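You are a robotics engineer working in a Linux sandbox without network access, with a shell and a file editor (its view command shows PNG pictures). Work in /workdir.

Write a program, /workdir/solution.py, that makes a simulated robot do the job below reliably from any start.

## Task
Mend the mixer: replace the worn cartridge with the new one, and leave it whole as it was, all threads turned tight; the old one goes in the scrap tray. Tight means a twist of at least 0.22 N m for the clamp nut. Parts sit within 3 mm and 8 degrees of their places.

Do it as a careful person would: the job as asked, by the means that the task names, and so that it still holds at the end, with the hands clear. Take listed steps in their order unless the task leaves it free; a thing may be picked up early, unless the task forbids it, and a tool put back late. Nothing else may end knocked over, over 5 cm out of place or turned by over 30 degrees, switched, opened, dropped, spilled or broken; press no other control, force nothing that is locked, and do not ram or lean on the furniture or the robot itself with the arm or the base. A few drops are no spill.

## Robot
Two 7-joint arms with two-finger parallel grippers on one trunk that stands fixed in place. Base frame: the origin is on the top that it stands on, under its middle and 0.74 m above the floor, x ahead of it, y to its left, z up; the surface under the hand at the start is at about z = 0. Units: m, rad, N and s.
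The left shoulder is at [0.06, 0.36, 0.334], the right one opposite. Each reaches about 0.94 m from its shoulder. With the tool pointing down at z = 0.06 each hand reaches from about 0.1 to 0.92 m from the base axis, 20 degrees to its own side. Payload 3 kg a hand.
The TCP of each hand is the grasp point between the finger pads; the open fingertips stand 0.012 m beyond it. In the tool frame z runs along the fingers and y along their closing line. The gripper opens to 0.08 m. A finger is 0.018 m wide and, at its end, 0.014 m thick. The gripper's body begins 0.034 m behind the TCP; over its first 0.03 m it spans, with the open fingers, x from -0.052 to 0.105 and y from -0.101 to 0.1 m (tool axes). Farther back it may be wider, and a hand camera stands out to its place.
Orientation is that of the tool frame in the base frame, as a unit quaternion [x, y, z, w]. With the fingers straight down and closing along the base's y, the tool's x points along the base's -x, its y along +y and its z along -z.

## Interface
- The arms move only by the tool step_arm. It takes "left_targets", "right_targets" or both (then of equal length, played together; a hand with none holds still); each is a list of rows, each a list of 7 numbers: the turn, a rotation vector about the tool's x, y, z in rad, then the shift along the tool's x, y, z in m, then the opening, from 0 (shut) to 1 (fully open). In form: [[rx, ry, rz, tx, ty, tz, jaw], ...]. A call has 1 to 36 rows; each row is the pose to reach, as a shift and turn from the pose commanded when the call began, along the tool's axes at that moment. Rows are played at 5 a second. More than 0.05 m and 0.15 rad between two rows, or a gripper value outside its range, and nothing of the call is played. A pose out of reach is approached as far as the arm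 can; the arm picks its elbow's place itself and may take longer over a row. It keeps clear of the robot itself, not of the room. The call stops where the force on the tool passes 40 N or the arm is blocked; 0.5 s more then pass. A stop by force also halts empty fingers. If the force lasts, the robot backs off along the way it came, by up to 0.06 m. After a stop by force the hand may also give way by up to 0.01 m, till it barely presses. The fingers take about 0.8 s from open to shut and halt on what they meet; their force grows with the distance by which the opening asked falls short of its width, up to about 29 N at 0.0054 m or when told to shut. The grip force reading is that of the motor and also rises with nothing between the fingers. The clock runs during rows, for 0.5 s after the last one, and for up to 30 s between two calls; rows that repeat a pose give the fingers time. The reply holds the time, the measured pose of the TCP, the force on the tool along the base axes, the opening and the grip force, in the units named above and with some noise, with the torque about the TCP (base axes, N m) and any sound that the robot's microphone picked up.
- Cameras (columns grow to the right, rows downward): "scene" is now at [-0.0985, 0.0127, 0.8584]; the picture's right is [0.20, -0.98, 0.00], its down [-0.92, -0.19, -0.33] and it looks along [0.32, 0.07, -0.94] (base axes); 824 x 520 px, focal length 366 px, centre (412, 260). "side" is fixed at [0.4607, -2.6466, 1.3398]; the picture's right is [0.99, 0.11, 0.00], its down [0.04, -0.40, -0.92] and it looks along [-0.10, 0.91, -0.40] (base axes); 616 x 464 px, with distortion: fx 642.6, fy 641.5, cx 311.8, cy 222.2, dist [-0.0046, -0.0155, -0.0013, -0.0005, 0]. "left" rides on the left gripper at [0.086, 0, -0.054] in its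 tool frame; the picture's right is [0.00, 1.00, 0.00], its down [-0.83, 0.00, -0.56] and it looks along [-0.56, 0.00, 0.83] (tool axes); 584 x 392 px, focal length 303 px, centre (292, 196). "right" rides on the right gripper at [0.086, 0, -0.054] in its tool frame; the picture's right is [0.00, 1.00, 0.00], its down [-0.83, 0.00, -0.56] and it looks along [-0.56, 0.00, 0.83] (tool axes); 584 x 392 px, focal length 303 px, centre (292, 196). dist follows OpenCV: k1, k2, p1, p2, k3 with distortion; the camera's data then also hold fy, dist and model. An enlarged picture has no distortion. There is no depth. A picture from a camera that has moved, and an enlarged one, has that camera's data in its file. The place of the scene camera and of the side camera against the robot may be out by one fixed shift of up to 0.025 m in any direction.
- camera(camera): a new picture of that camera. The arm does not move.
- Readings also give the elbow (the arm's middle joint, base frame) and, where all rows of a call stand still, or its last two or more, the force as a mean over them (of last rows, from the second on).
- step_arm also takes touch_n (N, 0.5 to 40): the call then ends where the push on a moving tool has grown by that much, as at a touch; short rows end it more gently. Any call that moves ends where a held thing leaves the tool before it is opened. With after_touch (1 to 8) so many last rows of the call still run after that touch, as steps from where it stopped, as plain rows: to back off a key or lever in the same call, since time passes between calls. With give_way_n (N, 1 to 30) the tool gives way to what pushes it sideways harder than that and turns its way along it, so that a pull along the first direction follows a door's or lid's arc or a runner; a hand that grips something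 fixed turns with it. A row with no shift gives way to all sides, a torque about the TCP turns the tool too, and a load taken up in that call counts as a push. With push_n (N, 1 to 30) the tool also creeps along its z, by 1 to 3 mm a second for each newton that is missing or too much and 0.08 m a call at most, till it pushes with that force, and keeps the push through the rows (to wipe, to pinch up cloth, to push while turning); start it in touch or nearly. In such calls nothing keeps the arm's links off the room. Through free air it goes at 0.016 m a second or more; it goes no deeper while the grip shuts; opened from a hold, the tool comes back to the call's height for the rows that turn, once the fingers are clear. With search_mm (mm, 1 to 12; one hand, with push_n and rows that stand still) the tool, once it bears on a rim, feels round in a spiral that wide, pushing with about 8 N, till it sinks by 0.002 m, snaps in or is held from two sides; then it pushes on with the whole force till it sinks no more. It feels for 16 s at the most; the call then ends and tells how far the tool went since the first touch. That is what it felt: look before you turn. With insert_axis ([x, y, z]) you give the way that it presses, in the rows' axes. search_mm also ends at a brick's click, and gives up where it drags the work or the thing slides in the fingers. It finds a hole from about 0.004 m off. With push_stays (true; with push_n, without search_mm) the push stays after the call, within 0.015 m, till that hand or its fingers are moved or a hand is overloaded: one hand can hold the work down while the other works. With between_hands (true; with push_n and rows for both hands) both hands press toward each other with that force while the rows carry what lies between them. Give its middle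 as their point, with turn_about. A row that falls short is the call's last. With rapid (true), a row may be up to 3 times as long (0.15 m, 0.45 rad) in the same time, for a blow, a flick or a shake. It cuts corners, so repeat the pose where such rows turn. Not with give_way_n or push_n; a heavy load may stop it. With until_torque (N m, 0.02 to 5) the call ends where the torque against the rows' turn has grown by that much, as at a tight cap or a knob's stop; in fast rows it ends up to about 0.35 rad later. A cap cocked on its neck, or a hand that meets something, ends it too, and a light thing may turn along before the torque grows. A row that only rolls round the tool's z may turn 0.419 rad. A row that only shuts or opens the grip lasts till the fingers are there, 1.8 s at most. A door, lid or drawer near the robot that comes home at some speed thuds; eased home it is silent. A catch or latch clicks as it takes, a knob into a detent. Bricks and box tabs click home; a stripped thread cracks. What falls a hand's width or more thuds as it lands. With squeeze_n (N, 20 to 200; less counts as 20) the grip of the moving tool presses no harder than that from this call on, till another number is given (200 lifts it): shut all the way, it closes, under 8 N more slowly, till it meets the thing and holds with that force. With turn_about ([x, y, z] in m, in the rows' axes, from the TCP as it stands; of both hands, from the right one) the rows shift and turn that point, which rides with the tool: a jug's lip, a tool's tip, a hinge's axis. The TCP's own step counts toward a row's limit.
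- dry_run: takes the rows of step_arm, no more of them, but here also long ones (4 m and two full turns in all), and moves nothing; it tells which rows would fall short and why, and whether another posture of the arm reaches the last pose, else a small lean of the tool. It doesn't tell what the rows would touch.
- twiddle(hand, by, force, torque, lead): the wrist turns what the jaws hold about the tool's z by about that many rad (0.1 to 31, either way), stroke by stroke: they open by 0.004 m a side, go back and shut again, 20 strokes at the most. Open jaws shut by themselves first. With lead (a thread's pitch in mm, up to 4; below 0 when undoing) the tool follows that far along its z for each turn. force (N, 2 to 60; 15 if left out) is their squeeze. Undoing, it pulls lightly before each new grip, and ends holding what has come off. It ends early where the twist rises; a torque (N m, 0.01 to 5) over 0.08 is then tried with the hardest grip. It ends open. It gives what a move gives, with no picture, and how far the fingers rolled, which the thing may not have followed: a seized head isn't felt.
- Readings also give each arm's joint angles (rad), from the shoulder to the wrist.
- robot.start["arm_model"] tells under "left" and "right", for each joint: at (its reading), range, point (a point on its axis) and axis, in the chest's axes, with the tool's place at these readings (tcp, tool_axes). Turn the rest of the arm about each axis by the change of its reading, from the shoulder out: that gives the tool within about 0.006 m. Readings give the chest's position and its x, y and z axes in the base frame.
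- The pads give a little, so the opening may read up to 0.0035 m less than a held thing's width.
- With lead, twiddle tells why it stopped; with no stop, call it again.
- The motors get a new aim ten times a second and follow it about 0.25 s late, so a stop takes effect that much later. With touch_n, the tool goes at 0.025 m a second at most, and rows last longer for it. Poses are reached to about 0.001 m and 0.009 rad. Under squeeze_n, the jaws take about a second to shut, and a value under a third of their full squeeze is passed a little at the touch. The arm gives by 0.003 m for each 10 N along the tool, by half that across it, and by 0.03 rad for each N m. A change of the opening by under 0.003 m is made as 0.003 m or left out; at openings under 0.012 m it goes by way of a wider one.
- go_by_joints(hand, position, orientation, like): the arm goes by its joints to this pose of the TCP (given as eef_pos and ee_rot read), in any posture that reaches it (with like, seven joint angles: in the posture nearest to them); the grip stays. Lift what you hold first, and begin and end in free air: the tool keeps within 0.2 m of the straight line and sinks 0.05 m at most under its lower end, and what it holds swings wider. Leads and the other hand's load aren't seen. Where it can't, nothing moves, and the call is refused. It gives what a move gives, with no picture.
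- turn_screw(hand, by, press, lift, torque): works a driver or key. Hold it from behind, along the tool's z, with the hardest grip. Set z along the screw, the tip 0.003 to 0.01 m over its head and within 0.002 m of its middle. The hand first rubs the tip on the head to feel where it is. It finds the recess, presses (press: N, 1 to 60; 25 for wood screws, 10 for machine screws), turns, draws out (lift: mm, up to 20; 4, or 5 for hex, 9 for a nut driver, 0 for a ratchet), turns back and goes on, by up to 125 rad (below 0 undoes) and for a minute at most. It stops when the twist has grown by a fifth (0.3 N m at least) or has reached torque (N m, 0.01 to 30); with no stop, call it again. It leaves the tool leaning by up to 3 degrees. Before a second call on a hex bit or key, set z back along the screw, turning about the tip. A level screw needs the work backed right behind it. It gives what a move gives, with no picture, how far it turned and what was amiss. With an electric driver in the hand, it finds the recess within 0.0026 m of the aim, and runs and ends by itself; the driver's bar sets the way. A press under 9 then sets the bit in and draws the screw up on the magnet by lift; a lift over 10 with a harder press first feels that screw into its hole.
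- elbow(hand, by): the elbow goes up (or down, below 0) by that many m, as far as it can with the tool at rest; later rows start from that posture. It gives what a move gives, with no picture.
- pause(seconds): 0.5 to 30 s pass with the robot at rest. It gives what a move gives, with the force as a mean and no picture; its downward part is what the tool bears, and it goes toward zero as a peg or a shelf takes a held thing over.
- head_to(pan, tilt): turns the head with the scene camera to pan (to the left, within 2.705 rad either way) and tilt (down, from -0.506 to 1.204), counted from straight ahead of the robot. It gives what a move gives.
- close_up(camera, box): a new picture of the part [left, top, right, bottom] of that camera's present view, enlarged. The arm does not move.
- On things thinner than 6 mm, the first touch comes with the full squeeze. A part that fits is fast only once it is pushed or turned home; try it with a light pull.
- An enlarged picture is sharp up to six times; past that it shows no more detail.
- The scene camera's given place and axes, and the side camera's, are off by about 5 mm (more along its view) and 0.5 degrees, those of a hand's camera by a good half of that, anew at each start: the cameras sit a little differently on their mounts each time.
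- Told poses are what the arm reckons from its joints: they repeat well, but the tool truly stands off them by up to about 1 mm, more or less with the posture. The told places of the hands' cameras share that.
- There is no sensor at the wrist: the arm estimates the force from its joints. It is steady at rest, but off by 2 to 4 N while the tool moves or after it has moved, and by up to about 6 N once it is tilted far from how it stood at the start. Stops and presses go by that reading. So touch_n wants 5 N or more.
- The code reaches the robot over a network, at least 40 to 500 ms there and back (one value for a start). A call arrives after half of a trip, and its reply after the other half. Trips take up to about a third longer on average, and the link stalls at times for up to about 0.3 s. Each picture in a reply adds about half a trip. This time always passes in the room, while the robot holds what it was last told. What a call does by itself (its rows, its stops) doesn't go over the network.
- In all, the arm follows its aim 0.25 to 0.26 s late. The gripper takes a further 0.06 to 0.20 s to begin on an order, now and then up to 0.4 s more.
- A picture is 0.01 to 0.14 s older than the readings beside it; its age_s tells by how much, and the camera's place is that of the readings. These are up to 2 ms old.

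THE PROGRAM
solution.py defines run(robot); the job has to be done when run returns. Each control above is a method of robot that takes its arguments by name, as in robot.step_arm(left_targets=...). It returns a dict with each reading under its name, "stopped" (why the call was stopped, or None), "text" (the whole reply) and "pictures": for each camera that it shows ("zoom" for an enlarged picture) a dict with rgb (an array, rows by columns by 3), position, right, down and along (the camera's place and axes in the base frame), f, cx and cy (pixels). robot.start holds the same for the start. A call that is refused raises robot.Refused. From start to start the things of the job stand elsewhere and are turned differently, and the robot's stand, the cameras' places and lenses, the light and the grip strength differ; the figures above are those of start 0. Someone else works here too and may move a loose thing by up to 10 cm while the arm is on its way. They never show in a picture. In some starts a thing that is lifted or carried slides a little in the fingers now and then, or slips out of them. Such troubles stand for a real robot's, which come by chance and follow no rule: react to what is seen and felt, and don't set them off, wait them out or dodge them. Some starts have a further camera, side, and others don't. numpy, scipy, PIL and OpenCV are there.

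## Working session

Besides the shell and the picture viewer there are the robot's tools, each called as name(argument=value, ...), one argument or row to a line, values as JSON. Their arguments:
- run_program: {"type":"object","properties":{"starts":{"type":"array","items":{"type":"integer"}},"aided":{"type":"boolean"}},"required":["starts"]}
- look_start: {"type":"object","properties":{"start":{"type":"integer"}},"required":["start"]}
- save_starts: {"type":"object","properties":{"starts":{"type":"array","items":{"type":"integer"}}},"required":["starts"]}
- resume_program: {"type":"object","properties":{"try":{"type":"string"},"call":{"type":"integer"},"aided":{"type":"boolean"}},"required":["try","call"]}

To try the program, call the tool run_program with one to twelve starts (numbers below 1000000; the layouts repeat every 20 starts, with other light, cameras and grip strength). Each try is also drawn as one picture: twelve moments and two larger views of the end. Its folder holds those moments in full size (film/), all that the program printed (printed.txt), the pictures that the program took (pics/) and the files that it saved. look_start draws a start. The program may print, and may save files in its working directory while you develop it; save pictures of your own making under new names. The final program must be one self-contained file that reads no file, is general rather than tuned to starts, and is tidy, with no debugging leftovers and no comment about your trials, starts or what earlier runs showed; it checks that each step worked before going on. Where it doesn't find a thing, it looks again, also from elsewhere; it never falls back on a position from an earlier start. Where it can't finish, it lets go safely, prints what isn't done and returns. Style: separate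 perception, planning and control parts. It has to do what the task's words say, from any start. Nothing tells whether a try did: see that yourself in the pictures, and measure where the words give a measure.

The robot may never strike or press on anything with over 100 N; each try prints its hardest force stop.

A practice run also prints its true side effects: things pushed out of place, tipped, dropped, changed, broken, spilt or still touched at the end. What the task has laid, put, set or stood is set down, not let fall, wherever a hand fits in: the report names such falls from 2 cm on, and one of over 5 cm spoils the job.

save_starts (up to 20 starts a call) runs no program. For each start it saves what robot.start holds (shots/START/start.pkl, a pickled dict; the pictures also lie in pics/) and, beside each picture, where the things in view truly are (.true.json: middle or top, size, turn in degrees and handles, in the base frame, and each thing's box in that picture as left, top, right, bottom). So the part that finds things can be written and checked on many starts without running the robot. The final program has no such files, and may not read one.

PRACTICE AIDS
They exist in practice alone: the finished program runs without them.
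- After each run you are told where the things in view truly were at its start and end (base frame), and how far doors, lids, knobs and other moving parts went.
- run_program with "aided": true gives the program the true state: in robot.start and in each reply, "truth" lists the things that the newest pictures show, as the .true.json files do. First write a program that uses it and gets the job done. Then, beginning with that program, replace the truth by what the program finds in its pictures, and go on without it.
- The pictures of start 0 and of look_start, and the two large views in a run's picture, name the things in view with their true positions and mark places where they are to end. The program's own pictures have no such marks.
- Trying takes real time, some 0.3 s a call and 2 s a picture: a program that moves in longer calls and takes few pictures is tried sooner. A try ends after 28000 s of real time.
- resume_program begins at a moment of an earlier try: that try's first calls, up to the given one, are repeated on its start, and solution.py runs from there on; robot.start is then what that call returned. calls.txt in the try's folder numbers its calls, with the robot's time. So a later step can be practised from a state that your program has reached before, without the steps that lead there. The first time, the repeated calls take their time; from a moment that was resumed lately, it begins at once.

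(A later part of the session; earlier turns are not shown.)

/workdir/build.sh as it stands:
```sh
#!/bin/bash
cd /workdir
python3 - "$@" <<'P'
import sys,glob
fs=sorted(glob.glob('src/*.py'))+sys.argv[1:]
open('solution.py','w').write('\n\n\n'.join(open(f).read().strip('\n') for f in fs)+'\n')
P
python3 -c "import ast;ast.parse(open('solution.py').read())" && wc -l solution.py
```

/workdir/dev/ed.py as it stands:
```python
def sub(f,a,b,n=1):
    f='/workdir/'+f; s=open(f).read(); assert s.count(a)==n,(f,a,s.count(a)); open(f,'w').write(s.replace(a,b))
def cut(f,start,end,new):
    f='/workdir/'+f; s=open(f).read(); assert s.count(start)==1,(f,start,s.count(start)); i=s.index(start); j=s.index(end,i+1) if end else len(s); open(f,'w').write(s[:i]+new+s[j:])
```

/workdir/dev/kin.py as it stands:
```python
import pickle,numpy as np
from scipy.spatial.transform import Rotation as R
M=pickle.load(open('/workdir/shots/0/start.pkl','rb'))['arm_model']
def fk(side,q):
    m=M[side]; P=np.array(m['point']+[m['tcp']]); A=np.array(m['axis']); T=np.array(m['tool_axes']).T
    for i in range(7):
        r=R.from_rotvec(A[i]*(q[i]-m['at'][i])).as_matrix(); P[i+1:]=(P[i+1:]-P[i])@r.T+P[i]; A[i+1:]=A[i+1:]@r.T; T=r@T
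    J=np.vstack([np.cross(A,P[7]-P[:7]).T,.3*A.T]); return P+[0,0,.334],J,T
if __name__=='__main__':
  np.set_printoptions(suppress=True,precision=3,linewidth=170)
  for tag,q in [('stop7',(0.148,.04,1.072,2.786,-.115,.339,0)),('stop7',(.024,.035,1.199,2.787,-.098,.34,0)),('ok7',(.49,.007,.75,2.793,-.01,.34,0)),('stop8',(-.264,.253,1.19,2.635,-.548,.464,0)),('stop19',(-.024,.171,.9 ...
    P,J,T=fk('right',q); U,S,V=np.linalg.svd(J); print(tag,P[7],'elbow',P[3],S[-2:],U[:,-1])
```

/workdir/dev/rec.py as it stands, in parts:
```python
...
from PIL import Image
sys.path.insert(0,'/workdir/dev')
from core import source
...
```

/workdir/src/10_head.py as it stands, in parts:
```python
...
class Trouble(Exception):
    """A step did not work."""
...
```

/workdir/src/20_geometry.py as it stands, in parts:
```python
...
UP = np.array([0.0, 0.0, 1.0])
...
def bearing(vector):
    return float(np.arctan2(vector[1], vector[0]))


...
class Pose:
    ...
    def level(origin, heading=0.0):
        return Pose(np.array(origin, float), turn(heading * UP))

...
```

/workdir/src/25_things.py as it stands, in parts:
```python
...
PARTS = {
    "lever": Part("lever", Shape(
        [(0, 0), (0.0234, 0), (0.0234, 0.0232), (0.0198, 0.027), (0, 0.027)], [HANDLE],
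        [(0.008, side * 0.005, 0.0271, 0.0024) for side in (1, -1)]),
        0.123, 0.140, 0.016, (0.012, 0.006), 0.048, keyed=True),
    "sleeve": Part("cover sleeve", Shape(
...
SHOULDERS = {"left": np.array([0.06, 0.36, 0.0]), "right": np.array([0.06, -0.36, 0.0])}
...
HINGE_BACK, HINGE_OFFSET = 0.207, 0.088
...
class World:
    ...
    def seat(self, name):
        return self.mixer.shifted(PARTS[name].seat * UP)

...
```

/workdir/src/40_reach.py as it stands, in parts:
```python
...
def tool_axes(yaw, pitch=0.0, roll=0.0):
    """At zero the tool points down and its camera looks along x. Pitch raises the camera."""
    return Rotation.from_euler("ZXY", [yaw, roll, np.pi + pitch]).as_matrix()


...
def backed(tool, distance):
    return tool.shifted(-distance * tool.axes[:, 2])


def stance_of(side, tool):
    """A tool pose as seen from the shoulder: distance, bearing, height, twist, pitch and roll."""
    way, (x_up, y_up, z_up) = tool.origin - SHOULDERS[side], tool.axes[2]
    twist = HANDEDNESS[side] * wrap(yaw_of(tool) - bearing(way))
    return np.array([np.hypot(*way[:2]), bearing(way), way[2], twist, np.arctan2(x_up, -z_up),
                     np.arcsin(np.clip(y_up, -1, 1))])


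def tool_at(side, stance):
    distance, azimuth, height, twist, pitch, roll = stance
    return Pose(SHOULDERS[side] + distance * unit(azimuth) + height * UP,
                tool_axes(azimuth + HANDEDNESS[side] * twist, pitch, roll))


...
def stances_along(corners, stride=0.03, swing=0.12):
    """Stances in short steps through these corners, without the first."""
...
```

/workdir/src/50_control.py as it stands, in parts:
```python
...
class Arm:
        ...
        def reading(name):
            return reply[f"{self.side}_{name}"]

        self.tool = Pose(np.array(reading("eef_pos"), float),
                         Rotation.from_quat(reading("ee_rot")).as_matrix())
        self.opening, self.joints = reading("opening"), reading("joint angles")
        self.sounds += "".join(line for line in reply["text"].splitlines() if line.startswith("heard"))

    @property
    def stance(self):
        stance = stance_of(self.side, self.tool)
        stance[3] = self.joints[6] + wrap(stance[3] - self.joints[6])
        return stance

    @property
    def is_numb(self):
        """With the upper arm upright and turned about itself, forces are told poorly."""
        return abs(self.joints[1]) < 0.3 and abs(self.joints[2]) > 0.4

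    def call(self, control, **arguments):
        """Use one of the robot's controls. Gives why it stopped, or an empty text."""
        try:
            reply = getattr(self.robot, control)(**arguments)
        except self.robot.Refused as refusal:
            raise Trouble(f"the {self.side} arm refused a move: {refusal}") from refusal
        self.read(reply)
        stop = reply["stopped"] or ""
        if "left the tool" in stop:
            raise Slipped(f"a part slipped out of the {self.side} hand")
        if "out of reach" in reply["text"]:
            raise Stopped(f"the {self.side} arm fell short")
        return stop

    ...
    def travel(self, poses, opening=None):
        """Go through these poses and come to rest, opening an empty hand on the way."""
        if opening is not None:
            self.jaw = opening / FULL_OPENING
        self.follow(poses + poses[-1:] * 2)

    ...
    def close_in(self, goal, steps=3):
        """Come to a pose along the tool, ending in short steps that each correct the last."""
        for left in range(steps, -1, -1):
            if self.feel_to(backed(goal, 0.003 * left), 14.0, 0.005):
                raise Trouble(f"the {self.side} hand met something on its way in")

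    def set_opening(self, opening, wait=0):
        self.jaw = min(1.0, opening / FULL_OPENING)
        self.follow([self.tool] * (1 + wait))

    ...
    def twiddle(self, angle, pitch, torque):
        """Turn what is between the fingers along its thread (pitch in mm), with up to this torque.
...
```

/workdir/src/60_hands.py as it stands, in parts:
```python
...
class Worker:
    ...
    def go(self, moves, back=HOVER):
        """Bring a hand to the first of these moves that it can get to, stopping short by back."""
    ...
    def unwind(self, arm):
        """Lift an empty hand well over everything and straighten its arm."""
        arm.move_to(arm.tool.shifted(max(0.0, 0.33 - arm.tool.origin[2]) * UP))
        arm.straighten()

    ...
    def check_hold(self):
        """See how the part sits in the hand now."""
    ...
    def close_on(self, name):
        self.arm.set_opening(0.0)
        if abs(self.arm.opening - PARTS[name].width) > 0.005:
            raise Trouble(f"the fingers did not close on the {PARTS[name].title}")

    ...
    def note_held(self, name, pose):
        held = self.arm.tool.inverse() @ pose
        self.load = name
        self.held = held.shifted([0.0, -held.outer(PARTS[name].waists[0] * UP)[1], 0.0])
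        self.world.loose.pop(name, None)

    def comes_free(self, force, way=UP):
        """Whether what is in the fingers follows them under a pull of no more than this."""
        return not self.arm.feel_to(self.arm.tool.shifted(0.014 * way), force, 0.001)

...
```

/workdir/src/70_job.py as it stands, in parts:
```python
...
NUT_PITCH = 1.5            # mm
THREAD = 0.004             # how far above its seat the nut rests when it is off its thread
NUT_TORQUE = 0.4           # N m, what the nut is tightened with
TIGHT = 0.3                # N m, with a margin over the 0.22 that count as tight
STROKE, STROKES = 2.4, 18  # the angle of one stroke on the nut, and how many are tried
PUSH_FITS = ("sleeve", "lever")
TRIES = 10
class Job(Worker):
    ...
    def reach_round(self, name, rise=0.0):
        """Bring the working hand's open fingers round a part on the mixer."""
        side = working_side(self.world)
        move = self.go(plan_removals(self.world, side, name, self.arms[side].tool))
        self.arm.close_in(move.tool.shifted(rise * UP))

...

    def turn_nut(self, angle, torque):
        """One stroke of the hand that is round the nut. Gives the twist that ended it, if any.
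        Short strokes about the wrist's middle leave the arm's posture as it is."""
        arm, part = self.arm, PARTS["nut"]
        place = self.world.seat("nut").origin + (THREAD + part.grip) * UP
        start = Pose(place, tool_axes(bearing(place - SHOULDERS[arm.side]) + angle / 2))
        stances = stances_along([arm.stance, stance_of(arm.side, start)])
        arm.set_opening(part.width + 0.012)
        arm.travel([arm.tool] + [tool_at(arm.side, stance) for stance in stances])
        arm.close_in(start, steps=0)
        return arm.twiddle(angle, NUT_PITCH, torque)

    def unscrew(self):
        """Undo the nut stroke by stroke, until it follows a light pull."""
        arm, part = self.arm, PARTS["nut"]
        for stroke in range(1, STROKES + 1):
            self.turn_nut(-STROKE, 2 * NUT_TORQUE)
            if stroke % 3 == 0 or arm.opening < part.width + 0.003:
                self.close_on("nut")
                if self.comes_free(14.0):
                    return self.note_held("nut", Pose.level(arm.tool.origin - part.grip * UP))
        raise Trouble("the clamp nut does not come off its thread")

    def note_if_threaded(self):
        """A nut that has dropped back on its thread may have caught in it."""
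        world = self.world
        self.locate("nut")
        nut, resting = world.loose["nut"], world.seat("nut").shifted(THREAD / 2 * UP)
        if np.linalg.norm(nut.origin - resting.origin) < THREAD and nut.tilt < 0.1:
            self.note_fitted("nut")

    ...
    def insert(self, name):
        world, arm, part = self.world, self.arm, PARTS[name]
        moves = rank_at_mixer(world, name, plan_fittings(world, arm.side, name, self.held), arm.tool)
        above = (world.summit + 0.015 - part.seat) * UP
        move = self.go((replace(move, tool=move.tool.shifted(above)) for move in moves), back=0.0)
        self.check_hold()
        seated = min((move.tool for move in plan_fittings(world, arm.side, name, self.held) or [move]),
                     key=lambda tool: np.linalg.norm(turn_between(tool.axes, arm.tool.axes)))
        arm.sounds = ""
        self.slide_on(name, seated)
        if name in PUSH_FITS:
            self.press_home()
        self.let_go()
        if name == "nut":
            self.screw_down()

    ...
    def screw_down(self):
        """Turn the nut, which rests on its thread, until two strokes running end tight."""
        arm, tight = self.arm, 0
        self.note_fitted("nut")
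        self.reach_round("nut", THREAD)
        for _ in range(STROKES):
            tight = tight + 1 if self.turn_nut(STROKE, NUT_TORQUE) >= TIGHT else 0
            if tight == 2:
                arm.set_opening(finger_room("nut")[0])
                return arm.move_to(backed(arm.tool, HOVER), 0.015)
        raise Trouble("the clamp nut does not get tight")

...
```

```bash
cd /workdir && cat dev/trace.py && cat dev/p_grip.py && W=230 ./lg '027*' | head -80; ls dev
```

```text
# ---- dev tracing
import builtins, time as _time, traceback as _tb, functools as _ft
np.set_printoptions(suppress=True,precision=1,linewidth=200)
_LOG=open('log.txt','w'); _S=dict(truth={},t=0,n=0,job=None,depth=0,cpu=_time.process_time())
_NAMES={'mixer lever':'lever','cover sleeve':'sleeve','clamp nut':'nut','pressure ring':'ring','worn cartridge':'old','new cartridge':'new','scrap tray':'tray'}
def log(*a): builtins.print(f"{_S['n']:4d} {_S['t']:6.1f}",'  '*_S['depth'],*a,file=_LOG,flush=True)
class _Robot:
    def __init__(s,r): s._r=r; s.start=r.start; s.Refused=r.Refused; s._take(r.start)
    def _take(s,rep):
        _S['t']=rep.get('time_s',_S['t'])
        for t in rep.get('truth') or []:
            if t['name'] in _NAMES: _S['truth'][_NAMES[t['name']]]=dict(t,at=_S['n'])
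    def __getattr__(s,k):
        def f(**a):
            _S['n']+=1
            try: rep=getattr(s._r,k)(**a)
            except s.Refused as e: log('REFUSED',k,str(e)[:200]); raise
            s._take(rep); txt=rep['text']; j=_S['job']
            notes=[l[l.find('(row'):][:110] if k=='dry_run' else l[:150] for l in txt.split('\n') if l.startswith(('heard','fingers rolled')) or 'out of reach' in l or 'fall short' in l or (a.get('search_mm') and 'search' in l)]
            st=rep.get('stopped') or ''
            if (notes or st or k in('twiddle','elbow','go_by_joints') or 'push_n' in a) and j:
                sd=j.arm.side
                log('.',k,{x:y for x,y in a.items() if x in('push_n','search_mm','touch_n')} or '','TOUCH' if 'as much as' in st else st[:110],*notes,*((np.array(rep[sd+'_eef_pos'])*1000,rep[sd+'_contact_force'],'q',*np.round(rep[sd+'_joint angles'][:3],2)) if k!='dry_run' else ()))
            return rep
        return f
def _err(n,pose):
    t=_S['truth'].get(n)
    if pose is None: return 'None'
    s=f"at{pose.origin*1000} tilt {np.degrees(pose.tilt):.0f}"
    if t is None or 'centre' not in t: return s
    P=pose.outer(PARTS[n].shape.points); c=(P.min(0)+P.max(0))/2
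    if t['tilt']<8:
        h=np.radians(t['yaw']-90); o=np.array([*t['centre'][:2],t['foot_top_z'][0]])-unit(h)*{'lever':.0298,'new':.0015,'old':.0015}.get(n,0)
        s+=f" ERR{(pose.origin-o)*1000}"+(f" dh {np.degrees(wrap(pose.heading-h)):.1f}" if n in('lever','new') else '')
    else: s+=f" ERR~{(pose.outer(PARTS[n].shape.middle)-t['centre'])*1000}"
    return s+f" (true tilt {t['tilt']}{'' if t['at']>=_S['n']-1 else ' stale'})"
def _wrap(owner,name,after=None,quiet=False):
    f=owner[name] if isinstance(owner,dict) else getattr(owner,name)
    @_ft.wraps(f)
    def g(*a,**k):
        if not quiet: log('>',name,*[x if isinstance(x,(str,list)) else x*1000 for x in a if isinstance(x,(str,np.ndarray))]); _S['depth']+=1
        try: r=f(*a,**k)
        except Trouble as e:
            if not getattr(e,'_l',0): log('!!',name,e); e._l=1
            raise
        finally: _S['depth']-=not quiet
        if after: log('=',name,after(r,*a,**k))
        return r
    owner.__setitem__(name,g) if isinstance(owner,dict) else setattr(owner,name,g)
for _n in 'set_aside scrap fit finish pick_up put_on_bench put_in_tray recover hunt insert survey unwind unscrew screw_down draw_out'.split(): _wrap(Job,_n)
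_wrap(Job,'calibrate',lambda r,j,s:f"{j.cameras[s].mount.origin*1000} {Rotation.from_matrix(j.cameras[s].mount.axes).as_rotvec()*1000} mixer {j.world.mixer.origin*1000} {np.degrees(j.world.mixer.heading):.1f} "+_err('sleeve',j.world.seat('sleeve')),True)
_wrap(Job,'inspect',lambda r,j,n,s:_err(n,r))
_wrap(Job,'go',lambda r,j,*a,**k:f"{r.side} {r.tool.origin*1000} twist,pitch,roll {np.degrees(stance_of(r.side,r.tool)[3:]).round()} q {' '.join('%.2f'%x for x in j.arm.joints[:3])}",True)
_wrap(Job,'check_hold',lambda r,j:f"{j.load} {j.held.origin*1000} lean {np.degrees(lean_of(j.held)):.1f} o {j.arm.opening} "+_err(j.load,j.arm.tool@j.held),True)
_G=globals(); _best=best_of
def best_of(s,least):
    _S['merit']=f"m{s[0].merit:.2f}({s[0].edges:.2f},{s[0].colour:.2f},{s[0].shown:.2f})" if s else 'none'; return _best(s,least)
_wrap(_G,'find_again',lambda r,v,n,*a,**k:f"{n} {_S['merit']} "+_err(n,r),True)
_wrap(_G,'find_in_hand',lambda r,*a:_S['merit']+(' NOT SEEN' if r is None else ''),True)
_wrap(_G,'find_tray',lambda r,*a:f"{_S['merit']} {None if r is None else r.origin*1000} true {_S['truth'].get('tray',{}).get('top')}",True)
_wrap(_G,'examine',lambda r,v,w,n,*a:f"{n} {len(v)} m{r[0]:.2f} "+_err(n,r[1][-1]),True)
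_wrap(_G,'turn_to_tab',lambda r,v,p,*a:f"lead {r[1]:.1f} "+_err('new',p[-1].turned(r[0]*p[-1].axes[:,2])),True)
_wrap(_G,'measure_on_mixer',lambda r,v,n,*a:f"{n} m{r.merit:.2f} "+_err(n,r.pose),True)
_wrap(_G,'find_anywhere',lambda r,v,w,n,*a:f"{n} "+' | '.join(f"m{s.merit:.2f} {(s.pose.origin*1000).round()} t{np.degrees(s.pose.tilt):.0f}" for s in r[:3])+f" TRUE {_S['truth'].get(n,{}).get('centre')} {_S['truth'].get(n,{}).get('tilt')}",True)
_wrap(_G,'is_bare',lambda r,*a:str(r),True)
import pickle as _pk
_REC=[]
def _plain(x):
    if isinstance(x,View): return ('View',x.told.origin,x.centre,x.focal,_plain(x.camera),_plain(x.told))
    if isinstance(x,Pose): return ('Pose',x.origin,x.axes)
    if isinstance(x,World): return ('World',{k:_plain(v) for k,v in vars(x).items() if k not in('bench','bare')})
    if isinstance(x,Shape): return ('Shape',next((k for k,v in _G.items() if v is x),None) or next((k for k,v in PARTS.items() if v.shape is x),None) or 2*float(x.blocks[0].pose.origin[1]-x.blocks[0].half[1]))
    if isinstance(x,dict): return {k:_plain(v) for k,v in x.items()}
    if isinstance(x,(list,tuple)): return [_plain(v) for v in x]
    return x
def _record(name):
    f=_G[name]
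    def g(*a):
        _REC.append(dict(fn=name,n=_S['n'],args=_plain(a),truth=dict(_S['truth']))); return f(*a)
    _G[name]=g
for _n in 'find_in_hand find_again examine measure_on_mixer find_anywhere fit_mount plan_grasps plan_drags'.split(): _record(_n)
_init=Job.__init__
def _init2(s,r): _init(s,r); _S['job']=s
Job.__init__=_init2
_run=run
def run(robot):
    try: _run(_Robot(robot))
    except Exception: log(_tb.format_exc()); builtins.print(_tb.format_exc()[-900:])
    _pk.dump(_REC,open('rec.pkl','wb')); builtins.print('cpu',round(_time.process_time()-_S['cpu']),'calls',_S['n'])
def run(robot):
    robot=_Robot(robot); job=Job(robot); W=job.world
    def q(): return ' '.join('%.2f'%x for x in job.arm.joints[:5])
    def raw(tag,poses,**k):
        arm=job.arm; rep=robot.step_arm(**arm.rows(poses),**k); arm.read(rep); st=rep['stopped'] or ''
        return np.linalg.norm(rep['right_contact_force']),(re.search(r'at (\d+) N',st) or [0,''])[1]
    def trial(tag,off,**k):
        arm=job.arm; place=W.seat('nut').origin+(THREAD+PARTS['nut'].grip)*UP
        t=Pose(place,tool_axes(bearing(place-SHOULDERS['right'])+off[1])); t=t.shifted(off[0]*t.axes[:,1])
        arm.move_to(t); arm.close_in(t,steps=0); p0=arm.tool
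        arm.jaw=0.; out=[raw(tag,[arm.tool],**k)]; p1=arm.tool
        for i in range(4): out.append(raw(tag,[arm.tool]))
        print(tag,off,'moved',p0.inner(p1.origin)*1000,'%.1f'%(1000*np.linalg.norm(turn_between(p0.axes,p1.axes))),' '.join('%.0f%s'%(f,'!'+s if s else '') for f,s in out),'q',q())
        arm.jaw=.06/.08; raw(tag,[arm.tool])
    try:
        for _,step in list(job.steps())[:3]: job.persist(step)
        for rnd in range(2):
            move=job.go(plan_removals(W,'right','nut',job.arm.tool)); arm=job.arm; print('hover',q())
            if rnd:
                arm.move_to(arm.tool.shifted(.1*UP)); arm.straighten(); print('straight',q()); arm.move_to(backed(move.tool,HOVER)); print('hover',q())
            arm.close_in(move.tool.shifted(THREAD*UP)); print('at',q())
            for tw in (0.,1.2):
                for off in (0.,.001,-.001):
                    trial('plain',(off,tw))
                    trial('give ',(off,tw),give_way_n=6)
            arm.move_to(arm.tool.shifted(HOVER*UP))
    except Exception: print(_tb.format_exc()[-900:])
## 027_start7
 8 18.7 = go right [165.2 -5.4 210. ] twist,pitch,roll [28. -0. 0.] q 0.61 -0.44 0.73
 11 23.0 = go right [182.6 -0.2 210. ] twist,pitch,roll [-64. -0. 0.] q 0.84 -0.33 0.42
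 15 29.6 = go right [182.6 -0.2 210. ] twist,pitch,roll [94. -0. 0.] q 0.36 -0.49 0.94
 16 29.6 = calibrate [1.7 0.1 0.5] [ 1.3 -1.2 -1. ] mixer [181.8 0.6 0. ] 179.9 at[181.8 0.6 88. ] tilt 0 ERR[-0.2 0.6 0. ] (true tilt 0)
 16 29.6 > survey
 20 38.3 = find_tray m0.53(0.53,0.97,1.00) [ 160. -240. 0.] true [0.159, -0.24, 0.004]
 21 38.3 = find_anywhere new m0.58 [217. 182. -0.] t0 | m0.14 [185. -5. 112.] t2 TRUE [0.217, 0.182, 0.036] 0
 21 38.3 > set_aside lever
 24 49.2 = go right [181.8 0.6 139. ] twist,pitch,roll [61. -0. 0.] q 0.51 -0.44 0.78
 30 60.3 . step_arm {'touch_n': 35.0} heard: pop [181.4 0.1 152.2] [2.4, -1.4, -1.9] q 0.4 -0.21 0.91
 32 61.7 = find_in_hand m0.44(0.44,1.00,0.94)
 32 61.7 = check_hold lever [-0.8 0.1 16.3] lean -0.0 o 0.0473 at[182.1 0.6 153.3] tilt 0 ERR[ 0.3 0.6 -0.7] dh -0.3 (true tilt 0)
 32 61.7 > put_on_bench
 34 65.5 = go right [319.3 -20.2 16.5] twist,pitch,roll [38. -0. 0.] q 0.21 0.19 0.65
 35 65.5 = is_bare True
 36 65.5 = find_in_hand m0.48(0.48,1.00,0.94)
 36 65.5 = check_hold lever [-0.8 0.2 16.6] lean -0.0 o 0.0473 at[320.4 -19. 80.1] tilt 1 ERR[-0.3 0.4 -0.9] dh -0.1 (true tilt 0)
 38 72.0 . step_arm {'touch_n': 7.0} TOUCH [319.5 -20.7 15.3] [0.7, -0.1, 0.4] q 0.47 0.45 0.32
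 41 75.4 = find_again lever m0.60(0.60,1.00,1.00) at[320. -20.4 -0.3] tilt 0 ERR[ 0.3 0. -0.3] dh -0.7 (true tilt 0)
 41 75.4 > set_aside sleeve
 43 78.5 = go right [181.8 0.6 106. ] twist,pitch,roll [31. -0. 0.] q 0.52 -0.33 0.79
 49 89.4 . step_arm {'touch_n': 35.0} heard: pop [181.4 -0.3 119.5] [-0.4, 0.4, -2.3] q 0.36 -0.05 0.9
 51 91.3 = find_in_hand m0.48(0.48,1.00,0.84)
 51 91.3 = check_hold sleeve [-0.6 -0. 19.1] lean 0.0 o 0.0546 at[181.7 0.5 152.7] tilt 0 ERR[-0.3 0.5 -1.3] (true tilt 0)
 51 91.3 > put_on_bench
 53 95.0 = go right [319.6 79.6 19.1] twist,pitch,roll [14. -0. -0.] q 0.36 0.39 0.63
 54 95.0 = is_bare True
 55 95.0 = find_in_hand m0.45(0.45,1.00,0.84)
 55 95.0 = check_hold sleeve [-0.5 0.2 18.9] lean 0.0 o 0.0546 at[319.9 80. 80. ] tilt 0 ERR[-0.1 1. -1. ] (true tilt 0)
 57 101.7 . step_arm {'touch_n': 7.0} TOUCH [319.7 79.8 18. ] [1.2, 0.1, -0.6] q 0.52 0.59 0.43
 60 105.3 = find_again sleeve m0.47(0.47,1.00,1.00) at[319.5 80.1 0. ] tilt 0 ERR[-0.5 0.1 0. ] (true tilt 0)
 62 108.3 = go right [181.8 0.6 106.5] twist,pitch,roll [21. -0. -0.] q 0.49 -0.33 0.82
 122 170.1 . step_arm stopped in row 1 (right hand): the force on the tool passed its limit at 60 N (the readings are from after the [182.3 0.4 110.6] [0.9, -0.9, 0.3] q 0.32 0.0 0.93
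 130 178.1 . step_arm stopped in row 1 (right hand): the force on the tool passed its limit at 49 N (the readings are from after the [181.6 0.8 110.3] [-0.4, 0.7, -1.2] q 0.32 0.0 0.93
 141 189.0 . step_arm stopped in row 1 (right hand): the force on the tool passed its limit at 109 N (the readings are from after th [181.8 0.7 110.4] [-0.3, -0.1, -0.9] q 0.32 0.0 0.92
 146 195.1 . step_arm stopped in row 1 (right hand): the force on the tool passed its limit at 45 N (the readings are from after the [181.8 0.8 110.3] [0.5, -2.0, 0.2] q 0.32 0.0 0.92
 165 216.3 = go right [181.8 0.6 106.5] twist,pitch,roll [-29. -0. 0.] q 0.36 -0.39 0.96
 167 220.2 . go_by_joints [181.6 1.2 286.6] [1.2, -1.0, -1.4] q 1.22 -0.46 0.03
 252 309.1 . step_arm stopped in row 1 (right hand): the force on the tool passed its limit at 40 N (the readings are from after the [181.6 0.5 110.3] [-1.1, -0.9, -1.7] q 1.21 0.0 0.04
aided1.py
cal.pkl
cal2.pkl
cal3.pkl
col1.py
col2.py
collect.py
core.py
data.py
dims.py
dims2.py
draw.py
e1.py
ed.py
fallen.py
kin.py
kin2.py
kin3.py
kin4.py
lib0.py
lib1.py
meas0.py
meas1.py
meas2.py
meas3.py
mont.py
p_drag.py
p_drop.py
p_grip.py
p_roll.py
p_torque.py
probe.py
rec.py
t_cal.py
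t_cal2.py
t_drag.py
t_erect.py
t_fall.py
t_fp.py
t_hand.py
t_hand2.py
t_key.py
t_merit.py
t_part.py
t_plan.py
t_scene.py
t_seat.py
t_shove.py
t_show.py
t_why.py
trace.py
worlds.py
```

```bash
cd /workdir && cat runs/027_start7/printed.txt | cut -c1-200; ls runs/027_start7; cat dev/kin4.py | head -60
```

```text
hover 0.49 -0.33 0.82 2.76 0.40
at 0.30 0.01 0.94 2.79 -0.04
plain (0.0, 0.0) moved [ 0.5  0.2 -0.7] 11.6 2 1 2 1 2 q 0.31 0.00 0.94 2.79 -0.01
give  (0.0, 0.0) moved [ 0.3 -0.9 -0. ] 10.2 6 6 7 5 5 q 0.31 0.00 0.94 2.79 -0.01
plain (0.001, 0.0) moved [ 0.1 -0.7 -0. ] 3.4 5 5 4 5 6 q 0.31 0.00 0.94 2.79 0.00
give  (0.001, 0.0) moved [-0.5 -1.3  0.1] 2.8 3 5 5 3 3 q 0.30 0.01 0.94 2.79 -0.01
plain (-0.001, 0.0) moved [0.  0.1 0. ] 0.0 2 2 4 2 2 q 0.31 0.00 0.94 2.79 -0.01
give  (-0.001, 0.0) moved [0.2 0.7 0.3] 3.3 3 4 4 3 5 q 0.31 0.01 0.93 2.79 -0.02
plain (0.0, 1.2) moved [ 0.7 -0.4  0.2] 8.5 7 4 7 14 4 q 0.32 0.00 0.93 2.79 -0.00
give  (0.0, 1.2) moved [0.3 0.3 0.1] 4.5 10 9 11 18 5 q 0.32 0.01 0.93 2.79 -0.02
plain (0.001, 1.2) moved [ 0.  -1.2 -0.7] 4.0 5 5 3 8 8 q 0.32 -0.00 0.93 2.79 -0.01
give  (0.001, 1.2) moved [ 0.2 -1.   0.1] 0.0 1!109 12 2 8 16 q 0.32 0.01 0.93 2.79 -0.02
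plain (-0.001, 1.2) moved [-0.1  1.3  0.8] 9.3 9 11 16 16 13 q 0.32 0.01 0.93 2.79 -0.00
give  (-0.001, 1.2) moved [0.2 1.5 0.7] 2.0 4 11 16 5 19 q 0.32 0.01 0.92 2.79 -0.02
hover 0.36 -0.39 0.96 2.75 0.51
straight 1.22 -0.46 0.03 2.66 0.02
hover 1.28 -0.24 -0.04 2.77 -0.01
at 1.27 0.00 -0.02 2.79 0.01
plain (0.0, 0.0) moved [-0.  -0.9  0.2] 5.7 2 2 2 2 2 q 1.25 0.00 -0.01 2.79 0.01
give  (0.0, 0.0) moved [-0.1  0.3 -0.1] 2.8 1 1 1 1 1 q 1.25 0.00 -0.01 2.79 0.01
plain (0.001, 0.0) moved [ 0.3 -1.4  1.2] 10.2 3 3 3 3 3 q 1.25 0.01 -0.01 2.79 0.01
give  (0.001, 0.0) moved [-0.2 -1.1 -0.3] 2.3 5 5 5 5 5 q 1.25 0.01 -0.01 2.78 0.00
plain (-0.001, 0.0) moved [-0.   0.5 -0. ] 2.0 1 1 1 1 1 q 1.25 0.00 -0.01 2.79 -0.01
give  (-0.001, 0.0) moved [-0.2  1.1 -0.9] 7.2 3 3 3 4 3 q 1.25 0.00 -0.00 2.79 -0.01
plain (0.0, 1.2) moved [ 0.1  0.1 -0. ] 0.0 1 2 2 2 2 q 1.21 0.00 0.03 2.79 -0.01
give  (0.0, 1.2) moved [-0.2 -0.4 -0.2] 9.6 1 2 1 0 0 q 1.21 0.00 0.03 2.79 -0.01
plain (0.001, 1.2) moved [ 0.4 -1.4  0. ] 3.4 5 6 5 6 6 q 1.21 -0.00 0.04 2.79 -0.01
give  (0.001, 1.2) moved [-0.3 -0.5 -0.3] 3.3 5 4 4 5 4 q 1.21 0.00 0.04 2.79 0.01
plain (-0.001, 1.2) moved [0.  1.1 0.6] 11.5 6 5 6 5 5 q 1.21 0.00 0.04 2.79 -0.01
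give  (-0.001, 1.2) moved [-0.   0.9  0.4] 2.0 4 4 4 4 5 q 1.21 0.01 0.04 2.79 0.02
calls.txt
film
film.png
log.txt
pics
printed.txt
solution.py
from kin import *
from scipy.optimize import least_squares
np.set_printoptions(suppress=True,precision=2,linewidth=170)
def ik(p,want,q3,q0):
    def f(x):
        q=np.r_[x[:2],q3,x[2:]]; P,J,T=fk('right',q)
        return np.r_[P[7]-p,.3*R.from_matrix(T@want.T).as_rotvec()]
    s=least_squares(f,np.delete(q0,2)); return np.r_[s.x[:2],q3,s.x[2:]],s.cost
for r,z in ((.38,.19),(.38,.15),(.34,.1),(.42,.1),(.46,.19),(.51,.1),(.56,.1),(.65,.1)):
    az=1.1; p=np.array([.06+r*np.cos(az),-.36+r*np.sin(az),z]); want=R.from_euler('ZXY',[az,0,np.pi]).as_matrix()
    q0,_=ik(p,want,0,np.array([1.1,0,0,2.7,0,.4,0])); q=q0; out=''
    for q3 in (.2,.4,.6,.8,1.,1.2):
        q,c=ik(p,want,q3,q); D=np.array([fk('right',q+(q0-q)*s)[0][7]-p for s in np.linspace(0,1,21)])
        out+=' | %.1f: xy %.0f dz %.0f..%.0f'%(q3,1000*np.linalg.norm(D[:,:2],axis=1).max(),1000*D[:,2].min(),1000*D[:,2].max())
    print(r,z,out)
```

```bash
cd /workdir && grep -h "passed its limit" runs/02[2-6]*/log.txt | cut -c1-260 | head -40; grep -l "passed its limit" runs/02[2-6]*/log.txt
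```

```text
  68  216.6    . twiddle  the force on the tool passed its limit at 40 N (the readings are from after the stop); the commanded pose is n fingers rolled: -5.306 [283.7  -0.1 112.7] [-0.5, 0.4, -0.4] [-0.024, 0.171, 0.976, 2.644, -0.384, 0.422, -1.78]
  67  115.1    . twiddle  the force on the tool passed its limit at 45 N (the readings are from after the stop); the commanded pose is n fingers rolled: -0.716 [182.    0.9 106.3] [-1.9, -4.3, 6.7] [0.148, 0.04, 1.072, 2.786, -0.115, 0.339, -0.391]
  68  119.2    . twiddle  the force on the tool passed its limit at 48 N (the readings are from after the stop); the commanded pose is n fingers rolled: -0.541 [181.1   1.2 106. ] [1.4, 0.3, -1.7] [0.066, 0.051, 1.148, 2.784, -0.154, 0.342, -1.063]
  69  122.2    . twiddle  the force on the tool passed its limit at 49 N (the readings are from after the stop); the commanded pose is n fingers rolled: -0.017 [181.2   1.1 107.7] [-3.5, -10.8, 23.9] [0.024, 0.035, 1.199, 2.787, -0.098, 0.34, -1.211]
  81  142.7      . step_arm  stopped in row 8 (right hand): the force on the tool passed its limit at 42 N (the readings are from after the [181.9  -0.8 110.7] [-1.0, 2.0, -0.8] 
  81  142.7      !! pick_up the right hand was stopped: stopped in row 8 (right hand): the force on the tool passed its limit at 42 N (the readings are from after the stop); the commanded pose is now the measured one
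  83  146.8    . step_arm  stopped in row 8 (right hand): the force on the tool passed its limit at 44 N (the readings are from after the [181.9  -0.8 110.7] [-1.4, 1.5, -1.0] 
  83  146.8    !! recover the right hand was stopped: stopped in row 8 (right hand): the force on the tool passed its limit at 44 N (the readings are from after the stop); the commanded pose is now the measured one
  85  150.9    . step_arm  stopped in row 8 (right hand): the force on the tool passed its limit at 44 N (the readings are from after the [181.9  -0.8 110.7] [-1.7, 1.3, -1.1] 
  85  150.9    !! recover the right hand was stopped: stopped in row 8 (right hand): the force on the tool passed its limit at 44 N (the readings are from after the stop); the commanded pose is now the measured one
  87  155.0    . step_arm  stopped in row 8 (right hand): the force on the tool passed its limit at 44 N (the readings are from after the [181.9  -0.8 110.7] [-1.7, 1.2, -0.7] 
  87  155.0    !! recover the right hand was stopped: stopped in row 8 (right hand): the force on the tool passed its limit at 44 N (the readings are from after the stop); the commanded pose is now the measured one
  89  159.1    . step_arm  stopped in row 8 (right hand): the force on the tool passed its limit at 45 N (the readings are from after the [181.9  -0.7 110.7] [-1.7, 1.2, -0.8] 
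  89  159.1    !! recover the right hand was stopped: stopped in row 8 (right hand): the force on the tool passed its limit at 45 N (the readings are from after the stop); the commanded pose is now the measured one
  91  163.2    . step_arm  stopped in row 8 (right hand): the force on the tool passed its limit at 45 N (the readings are from after the [181.9  -0.8 110.7] [-1.2, 1.4, -1.0] 
  91  163.2    !! recover the right hand was stopped: stopped in row 8 (right hand): the force on the tool passed its limit at 45 N (the readings are from after the stop); the commanded pose is now the measured one
  93  167.3    . step_arm  stopped in row 8 (right hand): the force on the tool passed its limit at 45 N (the readings are from after the [181.9  -0.8 110.7] [-1.1, 1.3, -0.9] 
  93  167.3    !! recover the right hand was stopped: stopped in row 8 (right hand): the force on the tool passed its limit at 45 N (the readings are from after the stop); the commanded pose is now the measured one
  95  171.4    . step_arm  stopped in row 8 (right hand): the force on the tool passed its limit at 45 N (the readings are from after the [181.9  -0.8 110.7] [-1.2, 1.5, -0.8] 
  95  171.4    !! recover the right hand was stopped: stopped in row 8 (right hand): the force on the tool passed its limit at 45 N (the readings are from after the stop); the commanded pose is now the measured one
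  97  175.5    . step_arm  stopped in row 8 (right hand): the force on the tool passed its limit at 44 N (the readings are from after the [181.8  -0.8 110.7] [-1.7, 1.3, -0.8] 
  97  175.5    !! recover the right hand was stopped: stopped in row 8 (right hand): the force on the tool passed its limit at 44 N (the readings are from after the stop); the commanded pose is now the measured one
  99  179.6    . step_arm  stopped in row 8 (right hand): the force on the tool passed its limit at 45 N (the readings are from after the [181.8  -0.8 110.7] [-1.8, 1.4, -0.8] 
  99  179.6    !! recover the right hand was stopped: stopped in row 8 (right hand): the force on the tool passed its limit at 45 N (the readings are from after the stop); the commanded pose is now the measured one
 101  183.7    . step_arm  stopped in row 8 (right hand): the force on the tool passed its limit at 45 N (the readings are from after the [181.8  -0.8 110.7] [-2.0, 1.3, -0.5] 
 101  183.7    !! recover the right hand was stopped: stopped in row 8 (right hand): the force on the tool passed its limit at 45 N (the readings are from after the stop); the commanded pose is now the measured one
  84  294.5    . twiddle  the force on the tool passed its limit at 40 N (the readings are from after the stop); the commanded pose is n fingers rolled: -1.536 [280.6  -0.  115.1] [0.2, -1.3, 2.3] [-0.264, 0.253, 1.19, 2.635, -0.548, 0.464, -2.225]
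  71  119.6      . step_arm  stopped in row 6 (right hand): the force on the tool passed its limit at 64 N (the readings are from after the [182.5   0.7 110.3] [5.5, 10.3, -17.3] 
  71  119.6      !! unscrew the right hand was stopped: stopped in row 6 (right hand): the force on the tool passed its limit at 64 N (the readings are from after the stop); the commanded pose is now the measured one
  72  120.2    . pause  stopped (right hand): the force on the tool passed its limit at 56 N (the readings are from after the stop); t [182.5   0.7 110.3] [-3.1, -7.1, 15.5] 
  81  147.6      . step_arm  stopped in row 1 (right hand): the force on the tool passed its limit at 41 N (the readings are from after the [181.9   0.4 110.2] [0.0, 1.6, -2.9] 
  81  147.6      !! unscrew the right hand was stopped: stopped in row 1 (right hand): the force on the tool passed its limit at 41 N (the readings are from after the stop); the commanded pose is now the measured one
  94  167.6      . step_arm  stopped in row 15 (right hand): the force on the tool passed its limit at 71 N (the readings are from after th [182.   -0.1 111.1] [1.1, 1.9, 1.8] 
  94  167.6      !! unscrew the right hand was stopped: stopped in row 15 (right hand): the force on the tool passed its limit at 71 N (the readings are from after the stop); the commanded pose is now the measured one
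 196  422.0    . step_arm {'push_n': 7.0} stopped in row 9 (right hand): the force on the tool passed its limit at 40 N (the readings are from after the [108.7 152.5  22.8] [-0.9, 1.0, 1.4] 
  30   57.6    . step_arm {'touch_n': 35.0} stopped in row 2 (right hand): the force on the tool passed its limit at 46 N (the readings are from after the heard: snap [181.8   0.3 138.9] [-1.8, -2.7, 3.8] 
  30   57.6    !! set_aside the right hand was stopped: stopped in row 2 (right hand): the force on the tool passed its limit at 46 N (the readings are from after the stop); the commanded pose is now the measured one
runs/022_start19/log.txt
runs/022_start7/log.txt
runs/022_start8/log.txt
runs/024_start7/log.txt
runs/025_start7/log.txt
runs/026_start3/log.txt
runs/026_start7/log.txt
```

```bash
cd /workdir && for r in runs/026_start3 runs/026_start7; do echo $r; awk '/> unscrew/{f=1} f{print; n++} n>24{exit}' $r/log.txt | cut -c1-250; done; ls runs | tail -20
```

```text
runs/026_start3
  91  159.9    > unscrew
  95  176.2      . twiddle   fingers rolled: -2.409 [231.9  49.6 110.9] [0.1, 0.5, -0.2] [0.82, 0.147, 0.333, 2.585, -0.103, 0.421, -1.136]
 100  194.3      . twiddle   fingers rolled: -2.409 [232.4  49.2 111.1] [-0.2, -0.6, 0.0] [0.754, 0.15, 0.394, 2.585, -0.136, 0.422, -1.107]
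 105  212.7      . twiddle   fingers rolled: -2.409 [231.7  49.6 110.7] [0.9, 0.1, -0.3] [0.7, 0.155, 0.447, 2.583, -0.176, 0.422, -1.075]
 107  215.8      . step_arm {'touch_n': 14.0} TOUCH [231.7  49.6 110.7] [0.8, -0.5, 0.4] 
 112  234.1      . twiddle   fingers rolled: -2.409 [232.   49.1 111.9] [0.7, 0.5, 0.5] [0.651, 0.154, 0.492, 2.587, -0.183, 0.421, -1.07]
 117  252.5      . twiddle   fingers rolled: -2.409 [232.4  48.9 110.3] [0.1, 1.2, 0.0] [0.606, 0.164, 0.532, 2.585, -0.206, 0.422, -1.065]
 122  270.8      . twiddle   fingers rolled: -2.409 [231.9  49.5 111.2] [-0.1, -0.8, -0.3] [0.565, 0.166, 0.571, 2.581, -0.201, 0.429, -1.065]
 124  273.9      . step_arm {'touch_n': 14.0} TOUCH [231.9  49.5 111.2] [-0.3, -0.9, -0.3] 
 129  292.2      . twiddle   fingers rolled: -2.409 [231.9  49.2 110.9] [-1.2, 0.3, 0.6] [0.546, 0.169, 0.59, 2.581, -0.227, 0.429, -1.04]
 134  311.3      . twiddle   fingers rolled: -2.409 [231.4  50.3 111.4] [0.2, 0.0, -0.2] [0.529, 0.171, 0.607, 2.581, -0.246, 0.429, -1.019]
 139  330.1      . twiddle   fingers rolled: -2.409 [231.3  50.2 111.1] [0.4, -1.4, 1.4] [0.499, 0.178, 0.635, 2.576, -0.25, 0.44, -1.026]
 144  337.8    = find_in_hand m0.58(0.58,1.00,1.00)
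 144  337.8    = check_hold nut [ 0.1 -0.1 15.3] lean -0.1 o 0.0479 at[231.   50.3 153.7] tilt 0 ERR[-0.   0.3 -0.3] (true tilt 0)
 144  337.8    > put_on_bench
 146  341.4      = go right [179.9 200.1  15.4] twist,pitch,roll [-42.   0.   0.]
 147  341.4      = is_bare True
 148  341.4      = find_in_hand m0.60(0.60,0.96,1.00)
 148  341.4      = check_hold nut [ 0.  -0.2 14.9] lean -0.1 o 0.0479 at[179.8 199.8  80.3] tilt 1 ERR[-0.2 -0.2  0.3] (true tilt 0)
 150  348.2      . step_arm {'touch_n': 7.0} TOUCH [180.2 201.   15.1] [1.0, -0.4, 1.0] 
 153  351.6      = find_again nut m0.57(0.57,0.91,1.00) at[180.1 200.9  -0. ] tilt 0 ERR[-0.9 -0.1 -0. ] (true tilt 0)
 153  351.6  > set_aside ring
 155  355.0    > unwind
 157  359.0      . go_by_joints   [230.8  50.2 330. ] [0.0, -0.8, 1.4] [1.159, -0.305, 0.017, 2.407, 0.002, 1.04, 0.0]
 159  362.1    = go right [231.4  50.2 114.5] twist,pitch,roll [-32.  -0.   0.]
runs/026_start7
  68  114.4    > unscrew
  72  129.5      . twiddle   fingers rolled: -2.409 [182.4   0.1 111.5] [-1.6, -0.8, -0.3] [0.38, -0.003, 0.866, 2.789, 0.016, 0.354, -1.211]
  77  147.2      . twiddle   fingers rolled: -2.409 [182.5  -0.1 110.6] [-1.4, -2.3, -1.2] [0.429, 0.002, 0.813, 2.791, 0.0, 0.349, -1.206]
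  82  164.7      . twiddle   fingers rolled: -2.409 [182.1   0.4 111.5] [-0.2, -1.3, 0.0] [0.485, -0.002, 0.759, 2.789, -0.003, 0.354, -1.194]
  84  167.4      . step_arm {'touch_n': 14.0} TOUCH [182.2   0.4 111.5] [0.8, 0.0, 0.1] 
  89  185.4      . twiddle   fingers rolled: -2.409 [182.8  -0.5 111.1] [1.2, -1.1, -0.1] [0.515, -0.002, 0.726, 2.791, 0.009, 0.351, -1.215]
  94  203.6      . twiddle   fingers rolled: -2.409 [182.    0.4 112. ] [0.0, -2.2, -0.8] [0.548, -0.005, 0.698, 2.791, 0.003, 0.353, -1.206]
  99  221.6      . twiddle   fingers rolled: -2.409 [182.7  -0.3 110.6] [0.7, 1.3, -0.1] [0.559, 0.0, 0.682, 2.793, -0.017, 0.346, -1.197]
 101  224.5      . step_arm {'touch_n': 14.0} TOUCH [182.7  -0.3 110.6] [-0.1, 1.0, 0.5] 
 106  242.3      . twiddle   fingers rolled: -2.409 [182.2   0.4 110.2] [0.2, -0.9, -0.8] [0.579, 0.002, 0.663, 2.791, -0.017, 0.347, -1.185]
 111  261.6      . twiddle   fingers rolled: -2.409 [182.3   0.2 111. ] [0.7, -1.4, -0.3] [0.586, 0.0, 0.658, 2.786, 0.009, 0.361, -1.208]
 116  277.6      . twiddle  it has come off its thread and is still held fingers rolled: -2.409 [181.9   0.3 116.2] [1.0, -1.1, -4.6] [0.599, -0.021, 0.654, 2.787, 0.009, 0.377, -1.204]
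 121  284.8    = find_in_hand m0.58(0.58,1.00,1.00)
 121  284.8    = check_hold nut [-1.8 -0.  15.4] lean -0.0 o 0.0487 at[180.3   1.2 158.9] tilt 1 ERR[-0.7  1.2 -0.1] (true tilt 1)
 121  284.8    > put_on_bench
 123  289.7      = go right [139.6 138.3  15.5] twist,pitch,roll [6. 0. 0.]
 124  289.7      = is_bare True
 125  289.7      = find_in_hand m0.50(0.50,1.00,1.00)
 125  289.7      = check_hold nut [-1.7 -0.  16. ] lean -0.0 o 0.0487 at[139.4 140.   79. ] tilt 0 ERR[ 0.4  2.  -1. ] (true tilt 0)
 130  299.8      = find_again nut m0.51(0.51,0.92,1.00) at[139.5 139.2  -0.1] tilt 0 ERR[-0.5  0.2 -0.1] (true tilt 0)
 130  299.8  > set_aside ring
 132  303.1    = go right [181.8   0.6 114.5] twist,pitch,roll [ 1. -0.  0.]
 140  314.0    = find_in_hand m0.39(0.39,1.00,1.00)
 140  314.0    = check_hold ring [-0.6  0.1 15.4] lean -0.2 o 0.0367 at[182.3   1.  153.5] tilt 0 ERR[ 0.3  1.  -0.5] (true tilt 0)
 140  314.0    > put_on_bench
022_start18
022_start19
022_start2
022_start7
022_start8
022_start9
023_start7
023_start8
024_start1
024_start13
024_start7
025_start0
025_start3
025_start4
025_start5
025_start6
025_start7
026_start3
026_start7
027_start7
```

```bash
cd /workdir && cat dev/ed.py && cat > /tmp/e.py <<'E'
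import sys; sys.path.insert(0,'/workdir/dev')
from ed import *
cut('src/50_control.py','    @property\n    def is_numb','    def call(','''    @property
    def is_numb(self):
        """With its upper arm near upright, as it is for near work, and turned about itself, an arm
        tells forces poorly and chatters on whatever is fixed."""
        distance = stance_of(self.side, backed(self.tool, HINGE_BACK))[0]
        return abs(self.joints[2]) > 0.4 + 3 * max(0.0, distance - 0.4)

''')
sub('src/60_hands.py','"""Lift an empty hand well over everything and straighten its arm."""','"""Lift a hand well over everything and straighten its arm."""')
cut('src/70_job.py','    def turn_nut','    def note_if_threaded','''    def turn_nut(self, angle, torque):
        """One stroke of the hand that is round the nut. Gives the twist that ended it, if any.
        Short strokes about the wrist's middle change the arm's posture least."""
        arm, part = self.arm, PARTS["nut"]
        arm.set_opening(part.width + 0.012)
        if arm.is_numb:
            self.unwind(arm)
            self.reach_round("nut", THREAD)
        place = self.world.seat("nut").origin + (THREAD + part.grip) * UP
        start = Pose(place, tool_axes(bearing(place - SHOULDERS[arm.side]) + angle / 2))
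        stances = stances_along([arm.stance, stance_of(arm.side, start)])
        arm.travel([arm.tool] + [tool_at(arm.side, stance) for stance in stances])
        arm.close_in(start, steps=0)
        return arm.twiddle(angle, NUT_PITCH, torque)

    def unscrew(self):
        """Undo the nut until it follows a light pull."""
        arm, part = self.arm, PARTS["nut"]
        for strokes in (THREAD_STROKES, 3, 3, 3):
            for _ in range(strokes):
                self.turn_nut(-STROKE, 2 * NUT_TORQUE)
                if arm.opening < part.width + 0.003:   # a stroke ends shut on a nut that is off
                    break
            self.close_on("nut")
            if self.comes_free(14.0):
                return self.note_held("nut", Pose.level(arm.tool.origin - part.grip * UP))
        raise Trouble("the clamp nut does not come off its thread")

''')
sub('src/70_job.py','STROKE, STROKES = 2.4, 18  # the angle of one stroke on the nut, and how many are tried\n','STROKE = 2.4               # the angle of one stroke on the nut\nTHREAD_STROKES = 9         # so many run it over the whole thread\n')
sub('src/70_job.py','for _ in range(STROKES):\n            tight','for _ in range(2 * THREAD_STROKES):\n            tight')
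sub('src/70_job.py','''for move in moves), back=0.0)
        self.check_hold()''','''for move in moves), back=0.0)
        if arm.is_numb:
            self.unwind(arm)
            self.go([move], back=0.0)
        self.check_hold()''')
E
python3 /tmp/e.py && ./build.sh dev/trace.py
```

```text
def sub(f,a,b,n=1):
    f='/workdir/'+f; s=open(f).read(); assert s.count(a)==n,(f,a,s.count(a)); open(f,'w').write(s.replace(a,b))
def cut(f,start,end,new):
    f='/workdir/'+f; s=open(f).read(); assert s.count(start)==1,(f,start,s.count(start)); i=s.index(start); j=s.index(end,i+1) if end else len(s); open(f,'w').write(s[:i]+new+s[j:])
2373 solution.py
```

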